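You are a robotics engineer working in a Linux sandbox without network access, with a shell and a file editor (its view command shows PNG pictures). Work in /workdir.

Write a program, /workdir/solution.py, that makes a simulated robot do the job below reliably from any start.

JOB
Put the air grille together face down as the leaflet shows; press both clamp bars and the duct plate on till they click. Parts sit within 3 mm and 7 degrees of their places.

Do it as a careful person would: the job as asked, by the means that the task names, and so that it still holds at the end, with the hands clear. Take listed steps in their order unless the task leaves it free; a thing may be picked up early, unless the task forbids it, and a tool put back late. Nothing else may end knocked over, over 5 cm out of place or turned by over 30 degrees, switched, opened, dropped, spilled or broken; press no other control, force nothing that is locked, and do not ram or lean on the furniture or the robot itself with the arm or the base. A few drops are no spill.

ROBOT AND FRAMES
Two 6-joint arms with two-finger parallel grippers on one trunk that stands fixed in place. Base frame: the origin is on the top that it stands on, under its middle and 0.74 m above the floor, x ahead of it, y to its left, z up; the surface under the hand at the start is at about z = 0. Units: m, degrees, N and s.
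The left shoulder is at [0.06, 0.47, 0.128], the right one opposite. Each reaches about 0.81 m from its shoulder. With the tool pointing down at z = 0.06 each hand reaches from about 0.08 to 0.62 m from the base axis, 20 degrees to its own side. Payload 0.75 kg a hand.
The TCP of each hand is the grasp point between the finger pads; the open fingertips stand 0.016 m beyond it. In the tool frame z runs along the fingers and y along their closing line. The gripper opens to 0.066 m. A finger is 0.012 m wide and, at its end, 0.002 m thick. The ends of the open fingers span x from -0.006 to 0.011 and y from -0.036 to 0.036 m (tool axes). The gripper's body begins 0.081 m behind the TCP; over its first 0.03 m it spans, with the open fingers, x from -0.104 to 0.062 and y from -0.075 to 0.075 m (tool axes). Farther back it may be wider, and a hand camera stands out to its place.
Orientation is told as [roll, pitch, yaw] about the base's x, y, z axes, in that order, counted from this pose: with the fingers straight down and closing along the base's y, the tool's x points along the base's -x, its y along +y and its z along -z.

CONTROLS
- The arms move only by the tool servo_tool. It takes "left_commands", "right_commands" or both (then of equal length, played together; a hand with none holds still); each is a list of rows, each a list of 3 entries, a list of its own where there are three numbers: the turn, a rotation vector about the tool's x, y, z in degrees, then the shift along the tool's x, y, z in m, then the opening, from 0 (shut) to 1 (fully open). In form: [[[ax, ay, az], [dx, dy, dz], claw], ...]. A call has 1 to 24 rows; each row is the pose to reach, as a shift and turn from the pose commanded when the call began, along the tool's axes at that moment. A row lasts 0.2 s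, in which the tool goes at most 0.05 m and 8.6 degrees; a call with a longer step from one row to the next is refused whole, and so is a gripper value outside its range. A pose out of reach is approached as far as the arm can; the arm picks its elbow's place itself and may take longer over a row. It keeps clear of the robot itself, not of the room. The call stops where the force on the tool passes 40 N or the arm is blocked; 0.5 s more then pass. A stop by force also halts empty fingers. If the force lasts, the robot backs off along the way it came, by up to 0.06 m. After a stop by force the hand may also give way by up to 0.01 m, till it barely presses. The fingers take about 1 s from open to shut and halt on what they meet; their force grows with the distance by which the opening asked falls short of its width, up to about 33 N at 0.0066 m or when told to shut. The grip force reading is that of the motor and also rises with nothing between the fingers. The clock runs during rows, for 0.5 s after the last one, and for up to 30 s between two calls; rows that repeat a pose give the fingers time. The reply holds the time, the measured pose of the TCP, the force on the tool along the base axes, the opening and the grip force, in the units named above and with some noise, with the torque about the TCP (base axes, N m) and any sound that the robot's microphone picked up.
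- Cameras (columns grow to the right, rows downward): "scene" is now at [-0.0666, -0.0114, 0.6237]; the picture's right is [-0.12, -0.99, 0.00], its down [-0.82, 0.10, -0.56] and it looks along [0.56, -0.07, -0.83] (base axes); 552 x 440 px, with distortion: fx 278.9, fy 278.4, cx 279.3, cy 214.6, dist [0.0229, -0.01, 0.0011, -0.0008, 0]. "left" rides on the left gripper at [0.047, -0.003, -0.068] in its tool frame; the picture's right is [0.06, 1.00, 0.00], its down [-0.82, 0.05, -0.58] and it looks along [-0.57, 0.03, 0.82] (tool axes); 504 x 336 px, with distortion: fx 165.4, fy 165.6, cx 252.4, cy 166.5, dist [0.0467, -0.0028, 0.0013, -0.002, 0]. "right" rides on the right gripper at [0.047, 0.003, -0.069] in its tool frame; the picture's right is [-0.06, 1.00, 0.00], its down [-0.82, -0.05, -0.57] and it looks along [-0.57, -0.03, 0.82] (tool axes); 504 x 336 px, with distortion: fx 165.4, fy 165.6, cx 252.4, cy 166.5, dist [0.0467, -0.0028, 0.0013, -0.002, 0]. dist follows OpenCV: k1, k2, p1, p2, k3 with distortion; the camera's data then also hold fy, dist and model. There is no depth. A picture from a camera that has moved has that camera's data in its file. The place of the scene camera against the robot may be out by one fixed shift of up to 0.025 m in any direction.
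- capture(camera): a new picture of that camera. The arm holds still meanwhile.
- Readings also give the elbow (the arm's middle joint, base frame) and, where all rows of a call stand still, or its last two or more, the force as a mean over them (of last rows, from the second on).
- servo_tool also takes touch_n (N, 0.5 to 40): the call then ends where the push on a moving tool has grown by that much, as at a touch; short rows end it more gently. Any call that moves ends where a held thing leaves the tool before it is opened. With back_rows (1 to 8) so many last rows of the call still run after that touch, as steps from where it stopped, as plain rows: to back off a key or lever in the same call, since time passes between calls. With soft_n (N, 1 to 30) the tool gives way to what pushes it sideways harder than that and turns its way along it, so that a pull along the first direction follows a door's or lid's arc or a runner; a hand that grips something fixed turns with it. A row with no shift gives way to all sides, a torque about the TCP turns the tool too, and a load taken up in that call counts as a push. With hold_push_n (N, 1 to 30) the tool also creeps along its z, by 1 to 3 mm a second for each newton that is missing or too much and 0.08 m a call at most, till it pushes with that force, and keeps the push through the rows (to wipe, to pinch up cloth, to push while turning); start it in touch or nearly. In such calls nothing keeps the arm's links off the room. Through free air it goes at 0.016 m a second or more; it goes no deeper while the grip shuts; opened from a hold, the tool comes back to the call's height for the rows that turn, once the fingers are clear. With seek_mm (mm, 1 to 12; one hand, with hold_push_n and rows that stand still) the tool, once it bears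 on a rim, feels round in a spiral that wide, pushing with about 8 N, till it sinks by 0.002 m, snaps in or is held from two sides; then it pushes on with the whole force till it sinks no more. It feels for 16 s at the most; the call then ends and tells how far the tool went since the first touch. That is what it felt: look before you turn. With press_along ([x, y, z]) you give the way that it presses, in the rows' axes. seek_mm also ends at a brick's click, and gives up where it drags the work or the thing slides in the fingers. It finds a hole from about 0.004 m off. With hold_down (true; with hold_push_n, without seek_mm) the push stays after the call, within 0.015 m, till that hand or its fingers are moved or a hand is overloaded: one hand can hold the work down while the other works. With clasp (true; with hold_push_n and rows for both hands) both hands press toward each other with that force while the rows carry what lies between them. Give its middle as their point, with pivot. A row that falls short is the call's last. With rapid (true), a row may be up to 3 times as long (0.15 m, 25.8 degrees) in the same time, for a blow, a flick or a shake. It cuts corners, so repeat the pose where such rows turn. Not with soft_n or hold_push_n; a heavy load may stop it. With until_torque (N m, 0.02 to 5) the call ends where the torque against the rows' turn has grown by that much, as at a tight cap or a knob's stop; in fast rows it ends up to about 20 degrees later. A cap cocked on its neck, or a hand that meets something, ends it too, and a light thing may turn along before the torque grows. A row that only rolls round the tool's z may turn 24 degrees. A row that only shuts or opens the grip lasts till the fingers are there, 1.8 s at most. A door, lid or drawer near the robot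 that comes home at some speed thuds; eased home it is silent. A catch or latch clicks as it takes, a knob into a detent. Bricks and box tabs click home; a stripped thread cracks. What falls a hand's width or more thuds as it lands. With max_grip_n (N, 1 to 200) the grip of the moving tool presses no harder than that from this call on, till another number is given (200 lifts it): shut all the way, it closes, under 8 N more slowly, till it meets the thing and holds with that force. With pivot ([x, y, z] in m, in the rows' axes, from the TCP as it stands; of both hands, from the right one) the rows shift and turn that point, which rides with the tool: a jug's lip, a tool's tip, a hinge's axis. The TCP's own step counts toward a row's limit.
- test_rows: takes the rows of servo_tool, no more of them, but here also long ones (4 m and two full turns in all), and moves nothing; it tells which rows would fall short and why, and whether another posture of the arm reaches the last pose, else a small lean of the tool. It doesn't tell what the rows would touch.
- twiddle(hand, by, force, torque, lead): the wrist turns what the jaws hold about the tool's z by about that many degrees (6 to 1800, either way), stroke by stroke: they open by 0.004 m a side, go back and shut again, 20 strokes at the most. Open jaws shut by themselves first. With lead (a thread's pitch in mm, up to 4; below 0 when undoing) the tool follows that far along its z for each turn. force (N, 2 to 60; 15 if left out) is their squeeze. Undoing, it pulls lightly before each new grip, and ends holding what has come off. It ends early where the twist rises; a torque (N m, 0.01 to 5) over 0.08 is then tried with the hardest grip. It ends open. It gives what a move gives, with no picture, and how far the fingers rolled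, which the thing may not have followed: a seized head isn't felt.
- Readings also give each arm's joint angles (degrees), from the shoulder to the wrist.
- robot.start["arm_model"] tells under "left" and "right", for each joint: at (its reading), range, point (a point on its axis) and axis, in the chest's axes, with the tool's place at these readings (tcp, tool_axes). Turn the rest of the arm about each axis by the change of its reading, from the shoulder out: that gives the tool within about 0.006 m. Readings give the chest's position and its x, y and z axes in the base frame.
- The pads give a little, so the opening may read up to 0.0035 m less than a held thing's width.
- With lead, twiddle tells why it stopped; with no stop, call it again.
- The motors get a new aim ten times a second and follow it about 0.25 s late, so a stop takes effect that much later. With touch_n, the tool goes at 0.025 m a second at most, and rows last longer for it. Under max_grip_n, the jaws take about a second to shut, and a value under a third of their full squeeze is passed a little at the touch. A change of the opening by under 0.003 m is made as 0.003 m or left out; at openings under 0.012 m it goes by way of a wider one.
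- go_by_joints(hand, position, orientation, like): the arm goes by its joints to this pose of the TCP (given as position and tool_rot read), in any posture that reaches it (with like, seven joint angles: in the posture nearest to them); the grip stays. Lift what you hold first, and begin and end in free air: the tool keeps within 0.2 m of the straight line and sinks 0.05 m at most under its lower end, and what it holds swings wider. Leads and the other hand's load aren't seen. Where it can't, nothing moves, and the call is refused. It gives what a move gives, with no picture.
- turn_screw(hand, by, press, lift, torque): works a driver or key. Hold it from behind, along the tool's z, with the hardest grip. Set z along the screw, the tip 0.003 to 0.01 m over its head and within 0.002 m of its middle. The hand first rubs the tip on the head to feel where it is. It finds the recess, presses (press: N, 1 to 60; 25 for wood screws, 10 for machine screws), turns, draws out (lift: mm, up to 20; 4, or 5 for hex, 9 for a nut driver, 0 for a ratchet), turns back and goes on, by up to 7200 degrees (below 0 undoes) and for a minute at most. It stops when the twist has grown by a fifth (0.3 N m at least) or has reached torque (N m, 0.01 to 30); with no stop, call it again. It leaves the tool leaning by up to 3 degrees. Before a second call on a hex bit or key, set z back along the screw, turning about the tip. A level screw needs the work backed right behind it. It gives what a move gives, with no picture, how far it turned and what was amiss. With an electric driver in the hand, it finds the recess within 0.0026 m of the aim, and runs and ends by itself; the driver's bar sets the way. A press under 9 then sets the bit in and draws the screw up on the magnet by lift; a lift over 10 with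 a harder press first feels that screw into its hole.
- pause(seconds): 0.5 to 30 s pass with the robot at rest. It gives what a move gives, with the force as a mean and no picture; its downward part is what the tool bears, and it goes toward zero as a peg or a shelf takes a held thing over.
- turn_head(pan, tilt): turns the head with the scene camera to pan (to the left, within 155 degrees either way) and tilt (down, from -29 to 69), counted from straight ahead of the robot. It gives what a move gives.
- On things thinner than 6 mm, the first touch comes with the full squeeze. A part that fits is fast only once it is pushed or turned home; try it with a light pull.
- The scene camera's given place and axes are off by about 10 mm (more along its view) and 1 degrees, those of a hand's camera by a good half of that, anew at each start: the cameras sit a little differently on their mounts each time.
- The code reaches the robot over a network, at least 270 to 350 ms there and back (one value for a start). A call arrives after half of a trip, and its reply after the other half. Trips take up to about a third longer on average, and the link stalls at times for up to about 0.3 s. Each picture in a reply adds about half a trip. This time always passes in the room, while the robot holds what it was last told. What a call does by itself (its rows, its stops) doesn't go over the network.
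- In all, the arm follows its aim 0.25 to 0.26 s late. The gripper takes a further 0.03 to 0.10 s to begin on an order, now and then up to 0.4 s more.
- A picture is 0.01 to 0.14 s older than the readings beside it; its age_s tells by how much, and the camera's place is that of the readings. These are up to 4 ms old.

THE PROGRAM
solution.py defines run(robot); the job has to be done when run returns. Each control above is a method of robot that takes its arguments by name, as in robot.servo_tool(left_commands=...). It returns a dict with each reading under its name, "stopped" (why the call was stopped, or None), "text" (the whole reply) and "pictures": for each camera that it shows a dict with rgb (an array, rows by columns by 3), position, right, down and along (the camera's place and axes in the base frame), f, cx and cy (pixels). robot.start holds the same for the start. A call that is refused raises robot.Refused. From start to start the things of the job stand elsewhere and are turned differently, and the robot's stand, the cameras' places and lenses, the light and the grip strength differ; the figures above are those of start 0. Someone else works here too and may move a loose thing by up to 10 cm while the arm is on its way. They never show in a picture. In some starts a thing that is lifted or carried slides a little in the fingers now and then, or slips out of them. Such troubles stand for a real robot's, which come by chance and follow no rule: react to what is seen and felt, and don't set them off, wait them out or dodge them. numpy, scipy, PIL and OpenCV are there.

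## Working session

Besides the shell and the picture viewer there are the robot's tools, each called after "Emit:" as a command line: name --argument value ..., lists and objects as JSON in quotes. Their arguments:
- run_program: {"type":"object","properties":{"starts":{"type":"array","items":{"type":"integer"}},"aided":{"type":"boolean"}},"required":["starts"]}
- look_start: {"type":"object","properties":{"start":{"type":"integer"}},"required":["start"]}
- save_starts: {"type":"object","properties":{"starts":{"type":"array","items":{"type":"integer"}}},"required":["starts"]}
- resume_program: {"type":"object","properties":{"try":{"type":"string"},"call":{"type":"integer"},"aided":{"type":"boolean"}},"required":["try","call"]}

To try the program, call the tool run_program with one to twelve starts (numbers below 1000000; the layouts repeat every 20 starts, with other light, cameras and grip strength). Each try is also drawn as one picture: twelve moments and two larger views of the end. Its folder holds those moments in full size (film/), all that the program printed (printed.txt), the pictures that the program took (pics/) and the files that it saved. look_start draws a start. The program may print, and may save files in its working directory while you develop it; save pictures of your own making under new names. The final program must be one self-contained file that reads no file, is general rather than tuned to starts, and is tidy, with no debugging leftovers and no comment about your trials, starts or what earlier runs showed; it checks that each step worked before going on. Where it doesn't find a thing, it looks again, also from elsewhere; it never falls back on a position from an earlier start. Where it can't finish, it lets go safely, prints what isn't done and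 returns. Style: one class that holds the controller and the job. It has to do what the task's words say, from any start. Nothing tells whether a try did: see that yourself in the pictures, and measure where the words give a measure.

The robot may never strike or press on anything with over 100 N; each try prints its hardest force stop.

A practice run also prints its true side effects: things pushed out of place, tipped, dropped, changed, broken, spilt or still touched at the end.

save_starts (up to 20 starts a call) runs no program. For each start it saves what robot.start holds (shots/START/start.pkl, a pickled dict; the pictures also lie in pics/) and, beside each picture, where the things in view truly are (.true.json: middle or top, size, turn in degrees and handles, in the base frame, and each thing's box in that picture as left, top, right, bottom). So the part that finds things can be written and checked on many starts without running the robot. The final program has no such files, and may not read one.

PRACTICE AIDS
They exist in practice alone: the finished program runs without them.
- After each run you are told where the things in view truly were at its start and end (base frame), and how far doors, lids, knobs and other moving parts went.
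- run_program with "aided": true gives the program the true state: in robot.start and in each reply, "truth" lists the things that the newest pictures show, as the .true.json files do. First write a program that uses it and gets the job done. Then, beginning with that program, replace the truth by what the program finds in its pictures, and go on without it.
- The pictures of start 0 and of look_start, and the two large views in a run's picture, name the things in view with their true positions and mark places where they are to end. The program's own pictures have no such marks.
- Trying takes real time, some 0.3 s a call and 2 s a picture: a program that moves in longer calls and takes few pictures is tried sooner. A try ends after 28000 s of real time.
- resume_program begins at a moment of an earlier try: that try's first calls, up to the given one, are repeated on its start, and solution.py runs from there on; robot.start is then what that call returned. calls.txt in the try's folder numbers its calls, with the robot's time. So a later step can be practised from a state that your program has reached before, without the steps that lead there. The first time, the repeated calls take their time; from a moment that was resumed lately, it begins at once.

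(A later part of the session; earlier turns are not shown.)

```bash
cd /workdir; cat src/d_vision.py src/e_arm.py
```

```text
# ---------------------------------------------------------------- fitting models to pictures

CHANNELS = np.array([[0.3, 0.5, 0.2], [2.5, -2.5, 0], [0, 2.5, -2.5]])    # light, red-green, green-blue


def distort(view, points):
    """Pixels of points given in the camera's frame."""
    x, y = np.moveaxis(points[..., :2] / np.maximum(points[..., 2:], 1), -1, 0)
    k1, k2, p1, p2 = view.dist[:4]
    r = np.minimum(x * x + y * y, 6)
    gain = 1 + k1 * r + k2 * r * r
    return np.stack([x * gain + 2 * p1 * x * y + p2 * (r + 2 * x * x),
                     y * gain + 2 * p2 * x * y + p1 * (r + 2 * y * y)], -1) * view.focal + view.centre


def project(view, points):
    return distort(view, apply(inv(view.camera), points))


def rays_of(view, pixels):
    rays = np.c_[(pixels - view.centre) / view.focal, np.ones(len(pixels))]
    for _ in range(8):
        rays[:, :2] += 0.8 * (pixels - distort(view, 10 * rays)) / view.focal
    return rays @ view.camera[:3, :3].T / norm(rays, axis=1, keepdims=True)


def make_view(picture):
    """A picture with its lens and, as `camera`, its pose as the robot reports it."""
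    camera = np.eye(4)
    axes = np.transpose([picture['right'], picture['down'], picture['along']])
    camera[:3, :3] = Rotation.from_matrix(axes).as_matrix()
    camera[:3, 3] = 1000 * np.array(picture['position'])
    rgb = cv2.GaussianBlur(np.asarray(picture['rgb'], np.float32), (0, 0), 0.6)
    return Record(rgb=rgb, camera=camera, dist=picture['dist'], size=np.array(rgb.shape[1::-1]),
                  focal=np.array([picture['f'], picture['fy']]), centre=np.array([picture['cx'], picture['cy']]),
                  hidden=np.zeros(rgb.shape[:2], bool), explained=np.zeros((8, *rgb.shape[:2]), bool),
                  fingers=[], maps={})


def features(rgb):
    """Brightness and two colour differences, in a form that does not change with the exposure."""
    return np.log(rgb + 20) @ CHANNELS.T.astype(np.float32)


def bearing(vectors):
    """Directions in the picture, in sixteenths of a turn."""
    return np.arctan2(vectors[:, 1], vectors[:, 0]) * 8 / np.pi


def outline(view, shape, T, others=(), ground='table', clip=True):
    """The edges of a model at pose T that should show, and the step across each."""
    eye, points = view.camera[:3, 3], apply(T, shape.points)
    pixels = project(view, points)
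    seen = (points - eye) @ view.camera[:3, 2] > 10
    if clip:
        seen &= ((pixels > 3) & (pixels < view.size - 4)).all(1)
        seen[seen] = ~view.hidden[tuple(pixels[seen].round().astype(int).T[::-1])] | (shape.emphasis[seen] > 1)
    index = np.flatnonzero(seen)
    bodies = [(shape, T), *others, *(view.fingers if clip else ())]
    distance = norm(points[index] - eye, axis=1)
    free = cast(bodies, eye, (points[index] - eye) / distance[:, None])[0] > distance - 0.3
    index, distance = index[free], distance[free]
    along = project(view, apply(T, shape.points[index] + shape.spans[index] / 10)) - pixels[index]
    length = norm(along, axis=1) + 1e-9
    across = along[:, ::-1] * (-1, 1) / length[:, None]
    step, bend, joined, facing = 0, 0, True, 0
    for side in (-1, 1):
        rays = rays_of(view, pixels[index] + 0.6 * side * across)
        depth, colour, normal = cast(bodies, eye, rays)
        shade = 0.55 + 0.45 * np.maximum(normal @ T[:3, 2], 0) ** 2
        step = step + side * features(np.where(np.isinf(depth)[:, None], PAINT[ground], colour * shade[:, None]))
        near = abs(depth - distance) < 0.025 * distance
        joined = joined & near
        facing = facing + side * ((depth < 1.2 * distance) * (1 + normal @ T[:3, 2]) + near)
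        bend = bend + side * np.array([rays * np.minimum(depth, 1e4)[:, None], normal])
    # Inside corners and the line where a part stands lie in shadow: little brightness step shows there.
    shaded = joined & ((bend[0] * bend[1]).sum(1) < 0) | (shape.points[index, 2] < 0.1)
    step[shaded, 0] -= np.clip(step[shaded, 0], -0.55, 0.55)
    # The outline of an orange or teal part is told by its colour alone.
    coloured = abs(step[:, 1]) > 0.8
    step[coloured, 0] = 0
    contrast = norm(step, axis=1)
    keep = contrast > 0.25
    weight = np.minimum(10 * length, 4) * np.minimum(contrast, 0.7) * np.where(shaded, 0.4, 1)
    return Record(view=view, points=shape.points[index[keep]], pixels=pixels[index[keep]],
                  across=across[keep], step=step[keep] / contrast[keep, None], weight=weight[keep],
                  outward=-np.sign(facing[keep]), emphasis=(weight * shape.emphasis[index])[keep],
                  faint=np.where(coloured, 0.1, 0.05)[keep, None])


def explain(view, bodies):
    """Marks the edges of things that are known, by direction, so that they are not taken for another thing's."""
    marks = np.zeros(view.explained.shape, np.uint8)
    for shape, T in bodies:
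        edges = outline(view, shape, T, bodies)
        u, v = edges.pixels.round().astype(int).T
        for rounded in (np.floor, np.ceil):
            marks[rounded(bearing(edges.across)).astype(int) % 8, v, u] = 1
    view.explained = np.array([cv2.dilate(mark, np.ones((5, 5), np.uint8)) for mark in marks]) > 0
    view.maps.clear()


def crossings(edges, reach):
    """Offsets and strengths of the picture's steps of the expected kind across each edge point."""
    offsets = np.arange(-reach - 1.5, reach + 1.6, 0.5)
    grid = edges.pixels[:, None] + offsets[:, None] * edges.across[:, None]
    along = edges.across[:, None, ::-1] * (-1, 1)
    rgb = sum(cv2.remap(edges.view.rgb, (grid + k * along).astype(np.float32), None, cv2.INTER_CUBIC,
                        borderMode=cv2.BORDER_REPLICATE) for k in (-1, 0, 1)) / 3 + 20
    rgb = np.maximum(rgb, 10)
    light = rgb @ CHANNELS[0]
    profile = (rgb / light[..., None]) @ CHANNELS.T
    profile[..., 0] = light / light.mean(1, keepdims=True)
    change = profile[:, 2:] - profile[:, :-2]
    slope = np.einsum('ijk,ik->ij', change, edges.step)
    before, here, after = slope[:, :-2], slope[:, 1:-1], slope[:, 2:]
    u, v = np.moveaxis(np.clip(grid[:, 2:-2] + 0.5, 0, edges.view.size - 1).astype(int), -1, 0)
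    explained = edges.view.explained[bearing(edges.across).round().astype(int)[:, None] % 8, v, u]
    peak = (here > before) & (here >= after) & (here > 0) & ~explained
    fine = 0.25 * (before - after) / np.minimum(before - 2 * here + after, -1e-9)
    return offsets[2:-2] + fine * peak, peak * here ** 2 / (here ** 2 + edges.faint ** 2)


def refine(views, shape, T, slack, others=(), ground='table', prior=None, reaches=(6, 3, 2)):
    """Fits a model's pose to one or more pictures.

    `slack` is how far it may be from `prior` along and about each of the model's own axes.
    Gives the pose and, as its score, the share of the expected edges that were found.
    """
    prior, swell = T if prior is None else prior, 0
    # Glare and blur make a thin part look thicker by `swell` pixels, which must not pass for nearness.
    stiffness = np.diag(1 / np.square([*slack, 1 if shape.emphasis.max() > 1 else 0.01]))
    nudges = [pose(d[:3], d[3:]) for d in np.eye(6) * 0.01]
    for reach in reaches:
        outlines = [outline(view, shape, T, others, ground) for view in views]
        outlines = [edges for edges in outlines if len(edges.points) >= 8]
        if not outlines:
            return Record(pose=T, score=0.0)
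        offsets, strength = map(np.concatenate, zip(*(crossings(edges, reach) for edges in outlines)))
        weight, emphasis, outward = map(np.concatenate, zip(*((e.weight, e.emphasis, e.outward) for e in outlines)))

        def shift(at):
            moves = [((project(e.view, apply(at, e.points)) - e.pixels) * e.across).sum(1) for e in outlines]
            return np.concatenate(moves) + swell * outward

        for blur in np.geomspace(reach / 2, max(reach / 6, 0.45), 6):
            now = shift(T)
            gaps = offsets - now[:, None]
            votes = strength * np.exp(-0.5 * (gaps / blur) ** 2)
            weights = emphasis / (votes.sum(1) + 0.15) / (8 * blur ** 2)
            rates = np.transpose([(shift(T @ nudge) - now) / 0.01 for nudge in nudges] + [outward])
            certainty = rates.T @ (rates * (weights * votes.sum(1))[:, None]) + stiffness
            pull = rates.T @ (weights * (votes * gaps).sum(1)) - stiffness @ [*unpose(inv(prior) @ T), swell]
            change = np.linalg.solve(certainty, pull)
            T, swell = T @ pose(change[:3], change[3:6]), swell + change[6]
    found = (strength * np.exp(-0.5 * ((offsets - shift(T)[:, None]) / 0.7) ** 2)).max(1)
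    return Record(pose=T, score=np.average(found, weights=emphasis) * min(weight.sum() / len(views) / 60, 1))


def step_maps(view, tolerance):
    """For each channel and 16 directions: how clear a rising step lies within `tolerance` pixels."""
    if tolerance not in view.maps:
        image = cv2.GaussianBlur(features(view.rgb), (0, 0), 0.6)
        dx, dy = (cv2.Sobel(image, cv2.CV_32F, *order, scale=1 / 8) for order in ((1, 0), (0, 1)))
        size = np.hypot(dx, dy)
        clear = size ** 2 / (size ** 2 + 0.05 ** 2) * ~view.hidden[..., None]
        kernel = cv2.getStructuringElement(cv2.MORPH_ELLIPSE, (2 * tolerance + 1,) * 2)
        maps = []
        for k, angle in enumerate(np.arange(16, dtype=np.float32) * np.float32(np.pi / 8)):
            match = np.maximum((dx * np.cos(angle) + dy * np.sin(angle)) / (size + 1e-6), 0) ** 8
            match[view.explained[k % 8]] = 0
            maps.append(cv2.GaussianBlur(cv2.dilate(clear * match, kernel), (0, 0), 1))
        view.maps[tolerance] = np.array(maps)
    return view.maps[tolerance]


def sweep(views, shape, T, shifts, tolerance, others=(), ground='table'):
    """How well the model matches at pose T moved by each of the shifts."""
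    outlines = [outline(view, shape, T, others, ground, clip=False) for view in views]
    hopeful = np.arange(len(shifts))
    for count in (40 // len(views), 160 // len(views)):
        matches, weight = 0, 0.2 * count * len(views)
        for edges in (edges for edges in outlines if len(edges.points) >= 8):
            view, total = edges.view, np.cumsum(edges.emphasis)
            pick = np.searchsorted(total, (np.arange(count) + 0.5) / count * total[-1])
            channel = abs(edges.step[pick]).argmax(1)
            direction = bearing(edges.across[pick] * np.sign(edges.step[pick, channel])[:, None]).round().astype(int)
            points = apply(inv(view.camera) @ T, edges.points[pick]) + (shifts[hopeful] @ view.camera[:3, :3])[:, None]
            pixels = distort(view, points.astype(np.float32))
            inside = ((pixels > 0) & (pixels < view.size - 1)).all(2)
            u, v = np.moveaxis(np.clip(pixels + 0.5, 0, view.size - 1).astype(int), -1, 0)
            inside &= ~view.hidden[v, u]
            matches = matches + (step_maps(view, tolerance)[direction % 16, v, u, channel] * inside).sum(1)
            weight = weight + inside.sum(1)
        scores = np.zeros(len(shifts))
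        scores[hopeful] = matches / weight
        hopeful = np.argsort(-scores)[:max(50, len(shifts) // 12)]
    return scores


def search(views, kind, around, reach, turn, slack, others=(), tries=2, heights=(0,), tilts=((0, 0),)):
    """Fits of a thing that lies within `reach` and `turn` of the pose `around`, best first.

    `others` are the bodies that may hide it; `heights` and `tilts` are further ways in which it may be off.
    """
    distance = np.mean([norm((around - view.camera)[:3, 3]) for view in views])
    tolerance = 2 if distance > 400 else 3
    step = tolerance * distance / views[0].focal[0]
    tiles = int(np.ceil(reach / (0.25 * distance)))
    grid = np.linspace(-1, 1, 2 * int(np.ceil(reach / tiles / step)) + 1) * reach / tiles
    shifts = np.array(list(product(grid, grid, heights))) @ around[:3, :3].T
    middles = (2 * np.arange(tiles) + 1) * reach / tiles - reach
    turn = min(turn, kind.period / 2)
    yaws = np.linspace(-turn, turn, 1 + 2 * int(turn / min(np.degrees(2 * step / kind.radius), 15) + 0.7))
    candidates = []
    for x, y, yaw, tilt in product(middles, middles, yaws if len(yaws) > 1 else [0], tilts):
        T = around @ flat(x, y, 0, yaw) @ pose(turn=(*tilt, 0))
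        scores = sweep(views, kind.shape, T, shifts, tolerance, others if reach < 100 else (), kind.ground)
        candidates += [(scores[i], pose(shifts[i]) @ T) for i in np.argsort(-scores)[:40]]
    starts = []
    for score, T in sorted(candidates, key=lambda c: -c[0]):
        if len(starts) < tries and score > 0.15 and all(gap(kind, T, S) > 4 * step for S in starts):
            starts.append(T)
    near = reach <= 15
    if near:
        starts += [around @ flat(x) for x in ((0, -5, 5) if kind.slim else (0,))]
    fits = [refine(views, kind.shape, T, slack, others, kind.ground, around if near else T, (2 * tolerance + 1, 4, 3, 2))
            for T in starts]
    distinct = []
    for fit in sorted(fits, key=lambda fit: 0.004 * near * gap(kind, fit.pose, around) - fit.score):
        back = apply(fit.pose, [(x, 0, 10) for x in range(-70, 71, 10)])
        if kind.name == BAR.name and max(redness(view, back) for view in views) < 0.42:
            continue
        if all(gap(kind, fit.pose, better.pose) > 8 for better in distinct):
            distinct.append(fit)
    return distinct


def gap(kind, A, B):
    """How far apart two poses of a thing lie on the table, at its rim."""
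    return norm(A[:2, 3] - B[:2, 3]) + kind.radius * abs(np.radians(wrap(yaw_of(A) - yaw_of(B), kind.period))) / 2


def redness(view, points):
    """How much redder than most of the picture it is at these points."""
    u, v = np.clip(project(view, points).round(), 0, view.size - 1).astype(int).T
    if view.hidden[v, u].all():
        return 0
    usual = np.median(features(view.rgb[::4, ::4][~view.hidden[::4, ::4]])[:, 1])
    return np.median(features(view.rgb[v, u][~view.hidden[v, u]])[:, 1]) - usual


def follow_ends(view, kind, T, lengthwise):
    """Corrects the pose of a slat or bar in the fingers (its x pointing away) from where its ends show.

    Its far end tells how it has turned about the pads, its near end how far it has slid `lengthwise`.
    """
    cue = np.log(view.rgb + 20) @ np.float32(kind.cue)
    length, width, top = kind.shape.points.max(0)

    def across(poses, x, z, rows):
        """The cue on the part and on both sides of it, some rows of pixels from a place on it."""
        left, right = (project(view, (poses @ (x, y, z, 1))[:, :3]) for y in (width, -width))
        beside = (right - left) * (0.5 + 2 / norm(right - left, axis=1, keepdims=True))
        pixels = np.float32([(left + right) / 2 + side * beside + (0, rows) for side in (0, -1, 1)])
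        return cv2.remap(cue, pixels, None, cv2.INTER_LINEAR, borderValue=np.nan)

    def clear(rise):
        rise = np.nan_to_num(rise).clip(0)
        return rise ** 2 / (rise ** 2 + 0.07 ** 2) * (1 + 0.2 * np.minimum(rise, 0.5))

    pads, pitches = pose(np.add(kind.pinch, (0, 0, 3))), np.arange(-24, 24.1, 0.25)
    poses = np.array([T @ pads @ pose(turn=(0, pitch, 0)) @ inv(pads) for pitch in pitches])
    before, end, beyond = (across(poses, x, top, rows) for x, rows in ((length - 14, 0), (length, -1.5), (length, 1.5)))
    far = clear(np.min([end[0] - beyond[0], *(end[0] - end[1:]), *(before[0] - before[1:])], 0)) - abs(pitches) / 200
    if far.max() > 0.8:
        T = poses[far.argmax()]
    if not lengthwise:
        return T
    shifts = np.arange(-6, 6.1, 0.25)
    poses = np.array([T @ flat(shift) for shift in shifts])
    end, beyond = across(poses, -length, 0, 1.5), across(poses, -length, 0, -1.5)
    near = clear(end[0] - np.maximum(beyond[0], end[1:].min(0))) - (shifts / 5) ** 2
    if kind is SLAT:
        near += clear(across(poses, -length, top, 1.5)[0] - across(poses, -length, top, -1.5)[0]) / 2
    return poses[near.argmax()]


def find_mount(view, hand, opening):
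    """Where the camera really sits on the hand, from the outline of the fingertips."""
    side, lift = SIDE[hand], flat(z=11)
    nominal = flat(47, -3 * side, -68.8) @ pose(turn=(-2 * side, -35, 0)) @ flat(yaw=90 - 3.43 * side)
    tips = model(moved(finger_solids(opening), lift), 1)
    tips = only(tips, tips.points[:, 2] > 1.1)
    tips.emphasis[:] = 1
    T = view.camera @ inv(lift @ nominal)
    steps = np.arange(-21, 22, 1.5)
    shifts = np.array(list(product(steps, steps, steps[::2]))) @ view.camera[:3, :3].T
    T = pose(shifts[sweep([view], tips, T, shifts, 2).argmax()]) @ T
    fit = refine([view], tips, T, (9, 9, 9, 0.5, 0.5, 0.5), reaches=(8, 5, 3, 2))
    return inv(fit.pose @ lift) @ view.camera


def hide_fingers(view, tool, opening):
    """Marks the part of a hand camera's picture that its own fingers cover."""
    view.fingers = [(model(finger_solids(opening, whole=True), 99), tool)]
    u, v = np.meshgrid(np.arange(1.5, view.size[0], 4), np.arange(1.5, view.size[1], 4))
    depth = cast(view.fingers, view.camera[:3, 3], rays_of(view, np.c_[u.ravel(), v.ravel()]))[0].reshape(u.shape)
    covered = cv2.resize(np.isfinite(depth).astype(np.uint8), tuple(view.size), interpolation=cv2.INTER_NEAREST)
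    view.hidden = cv2.dilate(covered, np.ones((7, 7), np.uint8)) > 0

# ---------------------------------------------------------------- the arms

SIDE = dict(left=1, right=-1)
DOWN = pose(turn=(0, 180, 0))
UPPER_ARM, FOREARM, HAND = np.array([60, 0, 300]), 300, 199.7
OPEN = 66.0
LONGEST = 590           # the greatest distance from shoulder to wrist that is used
JOINT_RANGES = np.array([(-170, -100, 5, -170, -100, -168), (170, 68, 171, 170, 123, 168)])
HAND_BALLS = np.array([(-62, 0, -120), (10, -35, -120), (10, 35, -120), (45, 0, -95), (0, 0, -200), (0, 0, -45)])


def shoulder(hand):
    return np.array([60, 470 * SIDE[hand], 128])


def tool_pose(hand, joints):
    waist, lift, elbow, roll, wrist, spin = joints
    s = -SIDE[hand]
    return (flat(*shoulder(hand), s * waist) @ pose(turn=(0, lift, 0)) @ pose(UPPER_ARM, (0, elbow - 90, 0))
            @ pose((FOREARM, 0, 0), (s * roll, 0, 0)) @ pose(turn=(0, wrist, 0))
            @ pose((HAND, 0, 0), (s * spin, 0, 0)) @ pose(turn=(0, 90, 0)))


def stretch(hand, T):
    """Distance from the shoulder to the wrist with the tool at T."""
    return norm(T[:3, 3] - HAND * T[:3, 2] - shoulder(hand))


def joint_angles(hand, T):
    wrist = T[:3, 3] - HAND * T[:3, 2] - shoulder(hand)
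    upper, kink = norm(UPPER_ARM), np.arctan2(UPPER_ARM[0], UPPER_ARM[2])
    bend = np.arccos(np.clip((wrist @ wrist - upper ** 2 - FOREARM ** 2) / (2 * upper * FOREARM), -1, 1))
    lift = (np.arctan2(norm(wrist[:2]), wrist[2]) - kink
            - np.arctan2(FOREARM * np.sin(bend), upper + FOREARM * np.cos(bend)))
    waist, lift, elbow = np.degrees([np.arctan2(wrist[1], wrist[0]), lift, bend + kink])
    rest = inv(flat(yaw=waist) @ pose(turn=(0, lift + elbow - 90, 0))) @ T @ pose(turn=(0, -90, 0))
    roll, pitch, spin = Rotation.from_matrix(rest[:3, :3]).as_euler('XYX', degrees=True)
    s = -SIDE[hand]
    return np.array([s * waist, lift, elbow, s * roll, pitch, s * spin])


def hand_at(position, yaw, lean=0):
    """The tool pointing down with its camera looking along `yaw`, its fingers leaning that way."""
    return flat(*position, yaw) @ pose(turn=(0, -lean, 0)) @ DOWN


def tips_at(position, yaw, lean=0):
    """As `hand_at`, with the position being that of the fingertips."""
    return hand_at(position, yaw, lean) @ pose((-3, 0, -16))


def raised(T, height):
    return pose((0, 0, height)) @ T


def withdrawn(T, distance):
    """The tool moved upwards within the plane of its fingers, clear of what is between them."""
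    way = np.array([0, 0, 1]) - T[2, 1] * T[:3, 1]
    return pose(distance * way / norm(way)) @ T


def heading(hand, position):
    """The direction in which the arm points to reach a position."""
    x, y = position[:2] - shoulder(hand)[:2]
    return np.degrees(np.arctan2(y, x))


def joint_play(hand, T):
    """How far each joint has to be aimed off against its sag, and how far its friction holds it back."""
    out = norm((T[:3, 3] - HAND * T[:3, 2] - shoulder(hand))[:2]) - 200
    return (np.array([0, -0.35 - 0.0026 * out, -0.55, 0, 0, 0]),
            np.array([0.27, 0.3 + 0.0015 * out, 0.5, 0.12, 0.17, 0.33]))


def between(A, B, share):
    step = unpose(inv(A) @ B) * share
    return A @ pose(step[:3], step[3:])


def joint_offsets(sightings):
    """The offsets of both arms' joint readings with which the things seen lie level and stay where they are."""
    def misfit(offsets):
        terms, earlier = [offsets / np.tile((1.7, 1, 1, 4, 4, 4), 2)], {}
        offsets = dict(zip(SIDE, offsets.reshape(2, 6)))
        for hand, thing, joints, in_tool in sightings:
            T = tool_pose(hand, joints + offsets[hand]) @ in_tool
            terms.append([(T[2, 3] - thing.kind.floor) / 1.5, *np.degrees(T[:2, 2]) / 0.35])
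            before, seen_by = earlier.get(id(thing), (T, hand))
            step = unpose(inv(before) @ T)
            step[5] = wrap(step[5], thing.kind.period)
            terms.append(step[[0, 1, 5]] / ((1, 1, 0.4) if hand == seen_by else (3, 3, 2)))
            earlier[id(thing)] = T, hand
        return np.concatenate(terms)

    rough = least_squares(misfit, np.zeros(12), loss='soft_l1').x
    return dict(zip(SIDE, least_squares(misfit, rough, loss='cauchy', f_scale=2).x.reshape(2, 6)))


def hand_points(opening):
    """Points on the fingers and under the camera and the rail, in the tool frame."""
    fingers = [(3 + x * (5 + 0.25 * up), side * (opening / 2 + out * (2 + 0.42 * up)), 16 - up)
               for x, side, out, up in product((-1, 1), (-1, 1), (0, 0.35, 0.7, 1), (6, 14, 24, 36))]
    return np.array(fingers + [(x, y, -62) for x, y in product((50, 65), (-20, 0, 20))])


def crowding(T, other=None):
    """How far a hand at T comes too near to the trunk, to what stands behind the work, or to another hand."""
    balls = apply(T, HAND_BALLS)
    trunk = 110 - norm(balls[:, :2], axis=1).min()
    ahead = (balls[:, 0] + 45 - 0.35 * balls[:, 2]).max() - max(T[0, 3], 440)
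    beside = 0 if other is None else 115 - norm(balls[:, None] - apply(other, HAND_BALLS), axis=2).min()
    return max(trunk, 0) + max(beside, 0) + 0.3 * max(ahead, 0)


def within_reach(hand, T):
    """The pose, moved towards the shoulder or away from it as far as need be."""
    outward = (T[:3, 3] - HAND * T[:3, 2] - shoulder(hand)) * (1, 1, 0)
    T = pose(outward * max(150 / norm(outward) - 1, 0)) @ T
    while stretch(hand, T) > LONGEST:
        T = pose(-2 * outward / norm(outward)) @ T
    return T


def rows_needed(A, B, pace):
    change = unpose(inv(A) @ B)
    return max(norm(change[:3]) / pace, norm(change[3:]) / 6, 1e-3)


def shares(A, B, pace):
    return np.linspace(0, 1, int(np.ceil(rows_needed(A, B, pace))) + 1)
```

```bash
cd /workdir; sed -n 1,380p src/f_job.py
```

```text
# ---------------------------------------------------------------- the job

STEPS = ([(SLAT, flat(0, y, 4)) for y in range(-60, 61, 20)] + [(BAR, flat(x, 0, 24, 90)) for x in (-50, 50)]
         + [(CASSETTE, flat(z=34)), (PLATE, flat(z=36)), (SHUTTER, flat(z=59.5))])
OTHER = dict(left='right', right='left')
PARKING = dict(left=hand_at((250, 400, 210), -20), right=hand_at((250, -400, 210), 20))
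MEETING = (290, 0, 140)                 # where one hand passes a part to the other
BETWEEN_SLATS = (-10, 0, 3.5)           # where a bar is held for pressing, so that no fingertip bears on a slat
SEARCH_PLACES = [flat(x, y) for y in (120, -120, 300, -300) for x in (230, 420)]
# Stands from which a hand looks at a place: back, aside and up from it, then its turn and lean.
ABOVE, CLOSE_ABOVE = (40, 0, 200, 0, 8), (40, 0, 150, 0, 8)
LEFT_AND_RIGHT = (40, 50, 190, -20, 8), (40, -50, 150, 20, 8)
ALL_ROUND = (70, 75, 130, -40, -5), (20, 0, 190, 0, -5), (70, -75, 130, 40, -5)
# How far off an expected pose may be, along and about the thing's own axes.
SLID, LEVEL, TILTED = (3, 3, 0.05, 0.03, 0.03, 2), (10, 10, 3, 0.3, 0.3, 5), (10, 10, 6, 8, 8, 5)
SPOTTED, ROUGH, FALLEN = (30, 30, 10, 2, 2, 10), (30, 30, 10, 5, 5, 10), (30, 30, 15, 20, 15, 10)


class Trouble(Exception):
    """A step did not work out."""


def expect(condition, trouble):
    if not condition:
        raise Trouble(trouble)


def new_thing(kind, T, strayed=False):
    """A thing at a pose; one that has `strayed` is only somewhere near it and may lie any way."""
    return Record(identity=object(), kind=kind, pose=T, strayed=strayed, tidy=not strayed)


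def grips(kind):
    """The ways to hold a thing (tool in the thing's frame), each with its lean."""
    return [(lean, flat(yaw=yaw) @ tips_at(np.multiply(kind.pinch, (1, side, 1)), 0, lean)) for lean, yaw, side in
            product(range(kind.lean, 26, 5), range(0, 360, kind.every), (1, -1) if kind.pinch[1] else (1,))]


def facing_away(part):
    """The turn that makes a held part's x point away from the hand's camera."""
    return flat(yaw=180 * (part.in_hand[0, 0] > 0))


def bodies(things, without=None):
    return [(thing.kind.shape, thing.pose) for thing in things if thing not in (None, without)]


def side_of(T):
    return 'left' if T[1, 3] > 0 else 'right'


class GrilleJob:
    """The controller of both arms and the steps of the assembly."""

    def __init__(self, robot):
        self.robot = robot
        self.arms = {hand: Record(offsets=np.zeros(6), opening=OPEN, held=None, aim=None) for hand in SIDE}
        self.frame = None
        self.scene_shift = np.zeros(3)
        self.sightings = []
        self.loose = []
        self.placed = None
        self.fitted = []
        self.clicked = False
        self.note(robot.start)
        for hand, arm in self.arms.items():
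            arm.mount = find_mount(make_view(robot.start['pictures'][hand]), hand, arm.width)

    # ------------------------------------------------------------ moving

    def note(self, reply):
        self.reply = reply
        for sound in re.findall(r'snap|pop', reply['text'].partition('heard')[2]):
            self.clicked = sound == 'snap'
        for hand, arm in self.arms.items():
            turn = Rotation.from_euler('xyz', reply[hand + '_tool_rot'], degrees=True).as_rotvec(degrees=True)
            arm.read = pose(1000 * np.array(reply[hand + '_position']), turn) @ DOWN
            arm.width = 1000 * reply[hand + '_grip_width']
            if arm.held:
                arm.held.pose = self.tool(hand) @ arm.held.in_hand

    def tool(self, hand):
        """Where the tool really is: the joint readings corrected by their learnt offsets."""
        arm = self.arms[hand]
        return tool_pose(hand, joint_angles(hand, arm.read) + arm.offsets)

    def joints_for(self, hand, T):
        return joint_angles(hand, T) - self.arms[hand].offsets

    def reachable(self, hand, T, spare=0):
        if stretch(hand, T) > 604 - spare:
            return False
        joints = self.joints_for(hand, T)
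        return (stretch(hand, tool_pose(hand, joints)) < LONGEST - spare
                and (JOINT_RANGES[0] + 3 < joints).all() and (joints < JOINT_RANGES[1] - 3).all())

    def take_hold(self, hand):
        """Commands an arm in free air to stay where it is, which makes the commanded pose known."""
        arm = self.arms[hand]
        arm.aim = tool_pose(hand, joint_angles(hand, arm.read) + joint_play(hand, arm.read)[0])
        turn = Rotation.from_matrix((arm.aim @ DOWN)[:3, :3]).as_euler('xyz', degrees=True)
        self.note(self.robot.go_by_joints(hand=hand, position=list(arm.aim[:3, 3] / 1000), orientation=list(turn)))

    def send(self, hand, aims, **options):
        """Plays commanded poses as rows."""
        arm = self.arms[hand]
        for first in range(0, len(aims), 24):
            batch = aims[first:first + 24]
            steps = [unpose(inv(arm.aim) @ aim) for aim in batch]
            rows = [[list(step[3:]), list(step[:3] / 1000), arm.opening / OPEN] for step in steps]
            self.note(self.robot.servo_tool(**{hand + '_commands': rows}, **options))
            arm.aim = batch[-1]
            expect(not self.reply['stopped'], self.reply['stopped'])
            expect('out of reach' not in self.reply['text'], f'the {hand} arm fell short')
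            if arm.held:
                expect(arm.width > arm.held.kind.thick - 1.4, f'the {arm.held.kind.name} has slipped out')

    def follow(self, hand, path, settle=2):
        """Runs through joint positions, aiming past the sag and the friction of each joint."""
        path, aims = np.clip(path, *JOINT_RANGES), []
        for before, joints in zip(path, path[1:]):
            sag, band = joint_play(hand, tool_pose(hand, joints))
            aims.append(tool_pose(hand, joints + sag + band * np.clip((joints - before) / 0.03, -1, 1)))
        self.send(hand, aims + aims[-1:] * settle + [tool_pose(hand, path[-1] + sag)])

    def line(self, hand, start, goal, pace):
        return [self.joints_for(hand, between(start, goal, share)) for share in shares(start, goal, pace)]

    def glide(self, hand, goal, pace=15):
        """Goes straight to a pose."""
        self.follow(hand, self.line(hand, self.tool(hand), goal, pace))

    def rise(self, hand, height):
        self.glide(hand, within_reach(hand, withdrawn(self.tool(hand), height)))

    def travel(self, hand, goal, height=120):
        """Goes up to a safe height, swings over by the joints and comes down on a pose."""
        start = self.tool(hand)
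        up, over = (within_reach(hand, raised(T, max(0, height - T[2, 3]))) for T in (start, goal))
        swing = np.linspace(self.joints_for(hand, up), self.joints_for(hand, over), 9)
        poses = [tool_pose(hand, joints) for joints in swing]
        count = np.ceil(8 * max(rows_needed(A, B, 35) for A, B in zip(poses, poses[1:]))) + 1
        self.follow(hand, self.line(hand, start, up, 25)[:-1] + list(np.linspace(swing[0], swing[-1], int(count)))
                    + self.line(hand, over, goal, 25)[1:])

    def steady(self, hand, goal, tolerance=0.7):
        """Goes to a nearby pose and aims anew until the readings agree with it."""
        upright = level(goal @ DOWN)
        for _ in range(5):
            miss = unpose(inv(upright) @ self.tool(hand) @ inv(goal) @ upright)
            if (abs(miss) < tolerance * np.array([1, 1, 2, 1, 1, 0.6])).all():
                break
            self.glide(hand, goal)

    def grip(self, hand, opening):
        arm = self.arms[hand]
        arm.opening = opening
        self.send(hand, [arm.aim] * 3)

    def press(self, hand):
        """Pushes straight down, harder and harder until a click is heard, and eases off again."""
        still, down = [self.arms[hand].aim] * 12, list(-self.tool(hand)[2, :3])
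        for force in (10, 14, 18, 22, 26, 30, 30):
            if not self.clicked:
                self.send(hand, still, hold_push_n=force, press_along=down)
        self.send(hand, still, hold_push_n=2, press_along=down)

    def lift_off(self, hand, height=45):
        """Rises from a press or a stop, after which the commanded pose is not known."""
        arm = self.arms[hand]
        goal = within_reach(hand, withdrawn(self.tool(hand), height))
        for _ in range(3):
            arm.aim = tool_pose(hand, joint_angles(hand, arm.read))
            if goal[2, 3] - self.tool(hand)[2, 3] > 15:
                self.glide(hand, goal)
        self.take_hold(hand)

    def park(self, hand):
        if norm(self.tool(hand)[:3, 3] - PARKING[hand][:3, 3]) > 30:
            self.travel(hand, PARKING[hand], 160)

    # ------------------------------------------------------------ seeing

    def look(self, camera):
        view = make_view(self.robot.capture(camera=camera)['pictures'][camera])
        if camera in SIDE:
            arm = self.arms[camera]
            view.camera = self.tool(camera) @ arm.mount
            hide_fingers(view, self.tool(camera), arm.width + (1 if arm.held else 0))
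        else:
            view.camera[:3, 3] += self.scene_shift
        return view

    def overview(self):
        """A picture of the whole work place, with both arms out of the way."""
        for hand in SIDE:
            self.park(hand)
        return self.look('scene')

    def hover(self, hand, T, stand):
        """Looks down on a place."""
        back, aside, height, turn, lean = stand
        yaw = heading(hand, T[:3, 3])
        position = apply(flat(*T[:2, 3], 0, yaw), (-back, aside, height))
        self.park(OTHER[hand])
        self.arms[hand].opening = OPEN
        self.travel(hand, within_reach(hand, hand_at(position, yaw + turn, lean)))
        return self.look(hand)

    def look_all_round(self, T):
        hand = self.free_hand(T)
        return [self.hover(hand, T, stand) for stand in ALL_ROUND]

    def watch(self, hand):
        self.arms[hand].opening = OPEN
        self.travel(hand, self.lookout(hand), 150)
        self.sight_frame(self.look(hand), 15, 4)

    def sight(self, views, thing, reach, turn, slack=LEVEL, least=0.5, heights=(0,)):
        """Finds a thing near where it was last seen and notes its pose; False if it is not there."""
        others = bodies([self.frame] + [arm.held for arm in self.arms.values()], without=thing)
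        fits = search(views, thing.kind, thing.pose, reach, turn, slack, others, 2 if reach < 30 else 10, heights)
        for fit in fits:
            if fit.score > least:
                thing.pose = fit.pose
                return True
        return False

    def sight_frame(self, view, reach=9, turn=2):
        self.frame.pose = level(self.frame.pose)
        expect(self.sight([view], self.frame, reach, turn, least=0.45), 'the frame is not where it was')

    def known(self):
        return [self.frame] + [part for part in self.loose if not part.strayed]

    def spot(self, view, kind):
        """Where things of a kind seem to lie in the scene camera's picture, the likeliest first."""
        fits = search([view], kind, flat(350, 0, kind.floor), 400, 180, SPOTTED, tries=12 if kind.slim else 6)
        fits = [fit for fit in fits if norm(fit.pose[:2, 3]) < 750]
        return [new_thing(kind, level(fit.pose, kind.floor)) for fit in fits if fit.score > 0.85 * fits[0].score]

    def calibrate(self, hand, thing):
        """Learns the offsets of the joint readings from looks at a thing that lies level; False if it is not seen."""
        for stand, reach in zip(LEFT_AND_RIGHT, (55, 35)):
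            thing.pose = level(thing.pose, thing.kind.floor)
            if not self.sight([self.hover(hand, thing.pose, stand)], thing, reach, 9, ROUGH):
                return False
            in_tool = inv(self.tool(hand)) @ thing.pose
            self.sightings.append((hand, thing, joint_angles(hand, self.arms[hand].read), in_tool))
            for side, offsets in joint_offsets(self.sightings).items():
                self.arms[side].offsets = offsets
            thing.pose = level(self.tool(hand) @ in_tool, thing.kind.floor)
        return True

    def calibrate_on(self, hand, kind, overview):
        """Finds a thing in an overview, or else in new ones with the head turned, and calibrates an arm on it."""
        pan, tilt = self.robot.start['head pan, tilt']
        for turn in (None, 12, -12, 0):
            if turn is not None:
                self.note(self.robot.turn_head(pan=pan + turn, tilt=tilt))
                overview = self.overview()
            for thing in self.spot(overview, kind)[:2]:
                thing.spotted = thing.pose
                if self.calibrate(hand, thing):
                    return thing

    def get_bearings(self):
        """Finds the frame and the parts, and learns the errors of both arms and of the scene camera."""
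        overview = self.overview()
        self.frame = self.calibrate_on('right', FRAME, overview)
        expect(self.frame, 'the frame is not to be found')
        shift = (self.frame.pose - self.frame.spotted)[:3, 3]
        self.scene_shift += shift
        overview.camera[:3, 3] += shift
        cassette = self.calibrate_on('right', CASSETTE, overview)
        if not self.calibrate('left', self.frame):
            self.frame = self.calibrate_on('left', FRAME, self.overview()) or self.frame
        rack = self.calibrate_on('left', RACK, overview)
        slats = [new_thing(SLAT, rack.pose @ flat(0, 28 * k)) for k in range(-3, 4) if rack]
        self.loose = sorted(slats, key=lambda slat: slat.pose[0, 3]) + [cassette] * bool(cassette)
        for kind, count in ((BAR, 2), (PLATE, 1), (SHUTTER, 1)):
            self.loose += self.spot(overview, kind)[:count]

    def find_frame(self):
        """Looks for the frame anew, in case it was moved."""
        hand = self.free_hand(self.frame.pose)
        self.frame.pose = level(self.frame.pose, 0)
        for stand in (ABOVE, *ALL_ROUND):
            if self.sight([self.hover(hand, self.frame.pose, stand)], self.frame, 120, 45):
                return self.park(hand)
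        raise Trouble('the frame is lost')

    def hunt(self, part):
        """Looks from three sides for a part that has strayed; False if it is not near."""
        around = level(part.pose, 0)
        views = self.look_all_round(around)
        self.sight(views, self.frame, 9, 2)
        for view in views:
            explain(view, bodies(self.known()))
        same_sort = [self.frame.pose @ other.seat for other in self.fitted if other.kind.name == part.kind.name]
        forms = (SLAT, FLAT_SLAT) if part.kind.name == SLAT.name else (BAR if part.kind.slim else part.kind,)
        tilts = [(0, 0), (0, -12), (0, 12)] + [(-12, 0), (12, 0)] * (not part.kind.slim)
        found = [(fit, kind) for kind in forms
                 for fit in search(views, kind, around, 120, 180, FALLEN, bodies([self.frame]), 8, (1, 10, 22, 34, 45), tilts)
                 if all(gap(kind, fit.pose, T) > 10 or fit.pose[2, 3] > T[2, 3] + 8 for T in same_sort)]
        fit, kind = max(found, key=lambda pair: pair[0].score, default=(None, None))
        if not fit or fit.score < 0.45:
            return False
        part.kind, part.pose, part.strayed, part.tidy = kind, fit.pose, False, False
        return True

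    def measure(self, hand, afresh=False):
        """How far the held part is from its seat. A part that hides the frame is watched by the other hand."""
        part = self.arms[hand].held
        if part.kind in (CASSETTE, PLATE):
            views = [self.look(OTHER[hand])]
            expect(self.sight(views, self.frame, 6, 2, SLID, 0.4), 'the frame is not where it was')
            expect(self.sight(views, part, 15, 6 if afresh else 2, (10, 10, 6, 3, 3, 5), least=0.45)
                   or self.sight(views, part, 25, 15, TILTED, 0.45, (0, -8)), f'the {part.kind.name} has slid')
        else:
            view = self.look(hand)
            self.sight_frame(view, 12 if afresh else 5)
            self.sight_held(view, part, afresh)
        part.in_hand = inv(self.tool(hand)) @ part.pose
        return self.off_seat(part)

    def sight_held(self, view, part, afresh):
        """Finds how a part really lies in the fingers of the hand that looks; `afresh` if it may have slid far."""
        if part.kind.slim:
            turn = facing_away(part)
            part.pose = follow_ends(view, part.kind, part.pose @ turn, afresh) @ turn
            return
        pads = pose(part.kind.pinch)
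        slides = [(0, 0, 0)] + afresh * list(product((0, -5, 5), (0, -5), (0, -10, 10)))
        fits = [refine([view], part.kind.shape, part.pose @ pads @ pose((x, 0, z), (0, pitch, 0)) @ inv(pads),
                       (3 if afresh else 1, 1, 2, 2, 3, 3), bodies([self.frame]),
                       reaches=(8, 5, 3, 2) if afresh else (4, 3, 2)) for x, z, pitch in slides]
        fit = max(fits, key=lambda fit: fit.score - norm(unpose(inv(part.pose) @ fit.pose)) / 200)
        expect(fit.score > 0.35, f'the {part.kind.name} has slid')
        part.pose = fit.pose

    def off_seat(self, part):
        return unpose(inv(self.frame.pose @ part.seat) @ part.pose)

    # ------------------------------------------------------------ planning

    def free_hand(self, T):
        """The empty hand that is nearer to a place."""
        hand = side_of(T)
        return OTHER[hand] if self.arms[hand].held else hand

    def strain(self, hand, T, other=None):
        """How awkward a pose is for an arm; infinite if it is out of reach."""
        if not self.reachable(hand, T):
            return np.inf
        return 0.4 * max(stretch(hand, T) - 560, 0) + 0.07 * abs(joint_angles(hand, T)[5]) + crowding(T, other)

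    def plan(self, hand, thing, goals, other=None):
        """The best grip on a thing (tool in its frame) for taking it to one of the goals; None if there is none."""
        obstacles = bodies([body for body in self.known() if norm((body.pose - thing.pose)[:3, 3]) < 250], thing)
        options = []
        for lean, grip in grips(thing.kind):
            cost = lean + self.strain(hand, raised(thing.pose @ grip, 25))
            if cost < np.inf:
                cost += min(self.strain(hand, goal @ grip, other) for goal in goals)
                cost += 10 * buried(obstacles, apply(thing.pose @ grip, hand_points(thing.kind.wide)))
                options.append((cost, grip))
        cost, grip = min(options, key=lambda option: option[0], default=(np.inf, None))
        return grip if cost < np.inf else None

    def mouths(self, frame, kind, seat):
        """The poses of a part just over its seat, each way round that it may lie there."""
        return [raised(frame @ seat, kind.mouth + 10 - seat[2, 3]) @ flat(yaw=yaw) for yaw in range(0, 360, kind.period)]

    def watcher(self, hand, kind):
        return self.lookout(OTHER[hand]) if kind in (CASSETTE, PLATE) else None

    def plan_pick(self, part, seat):
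```

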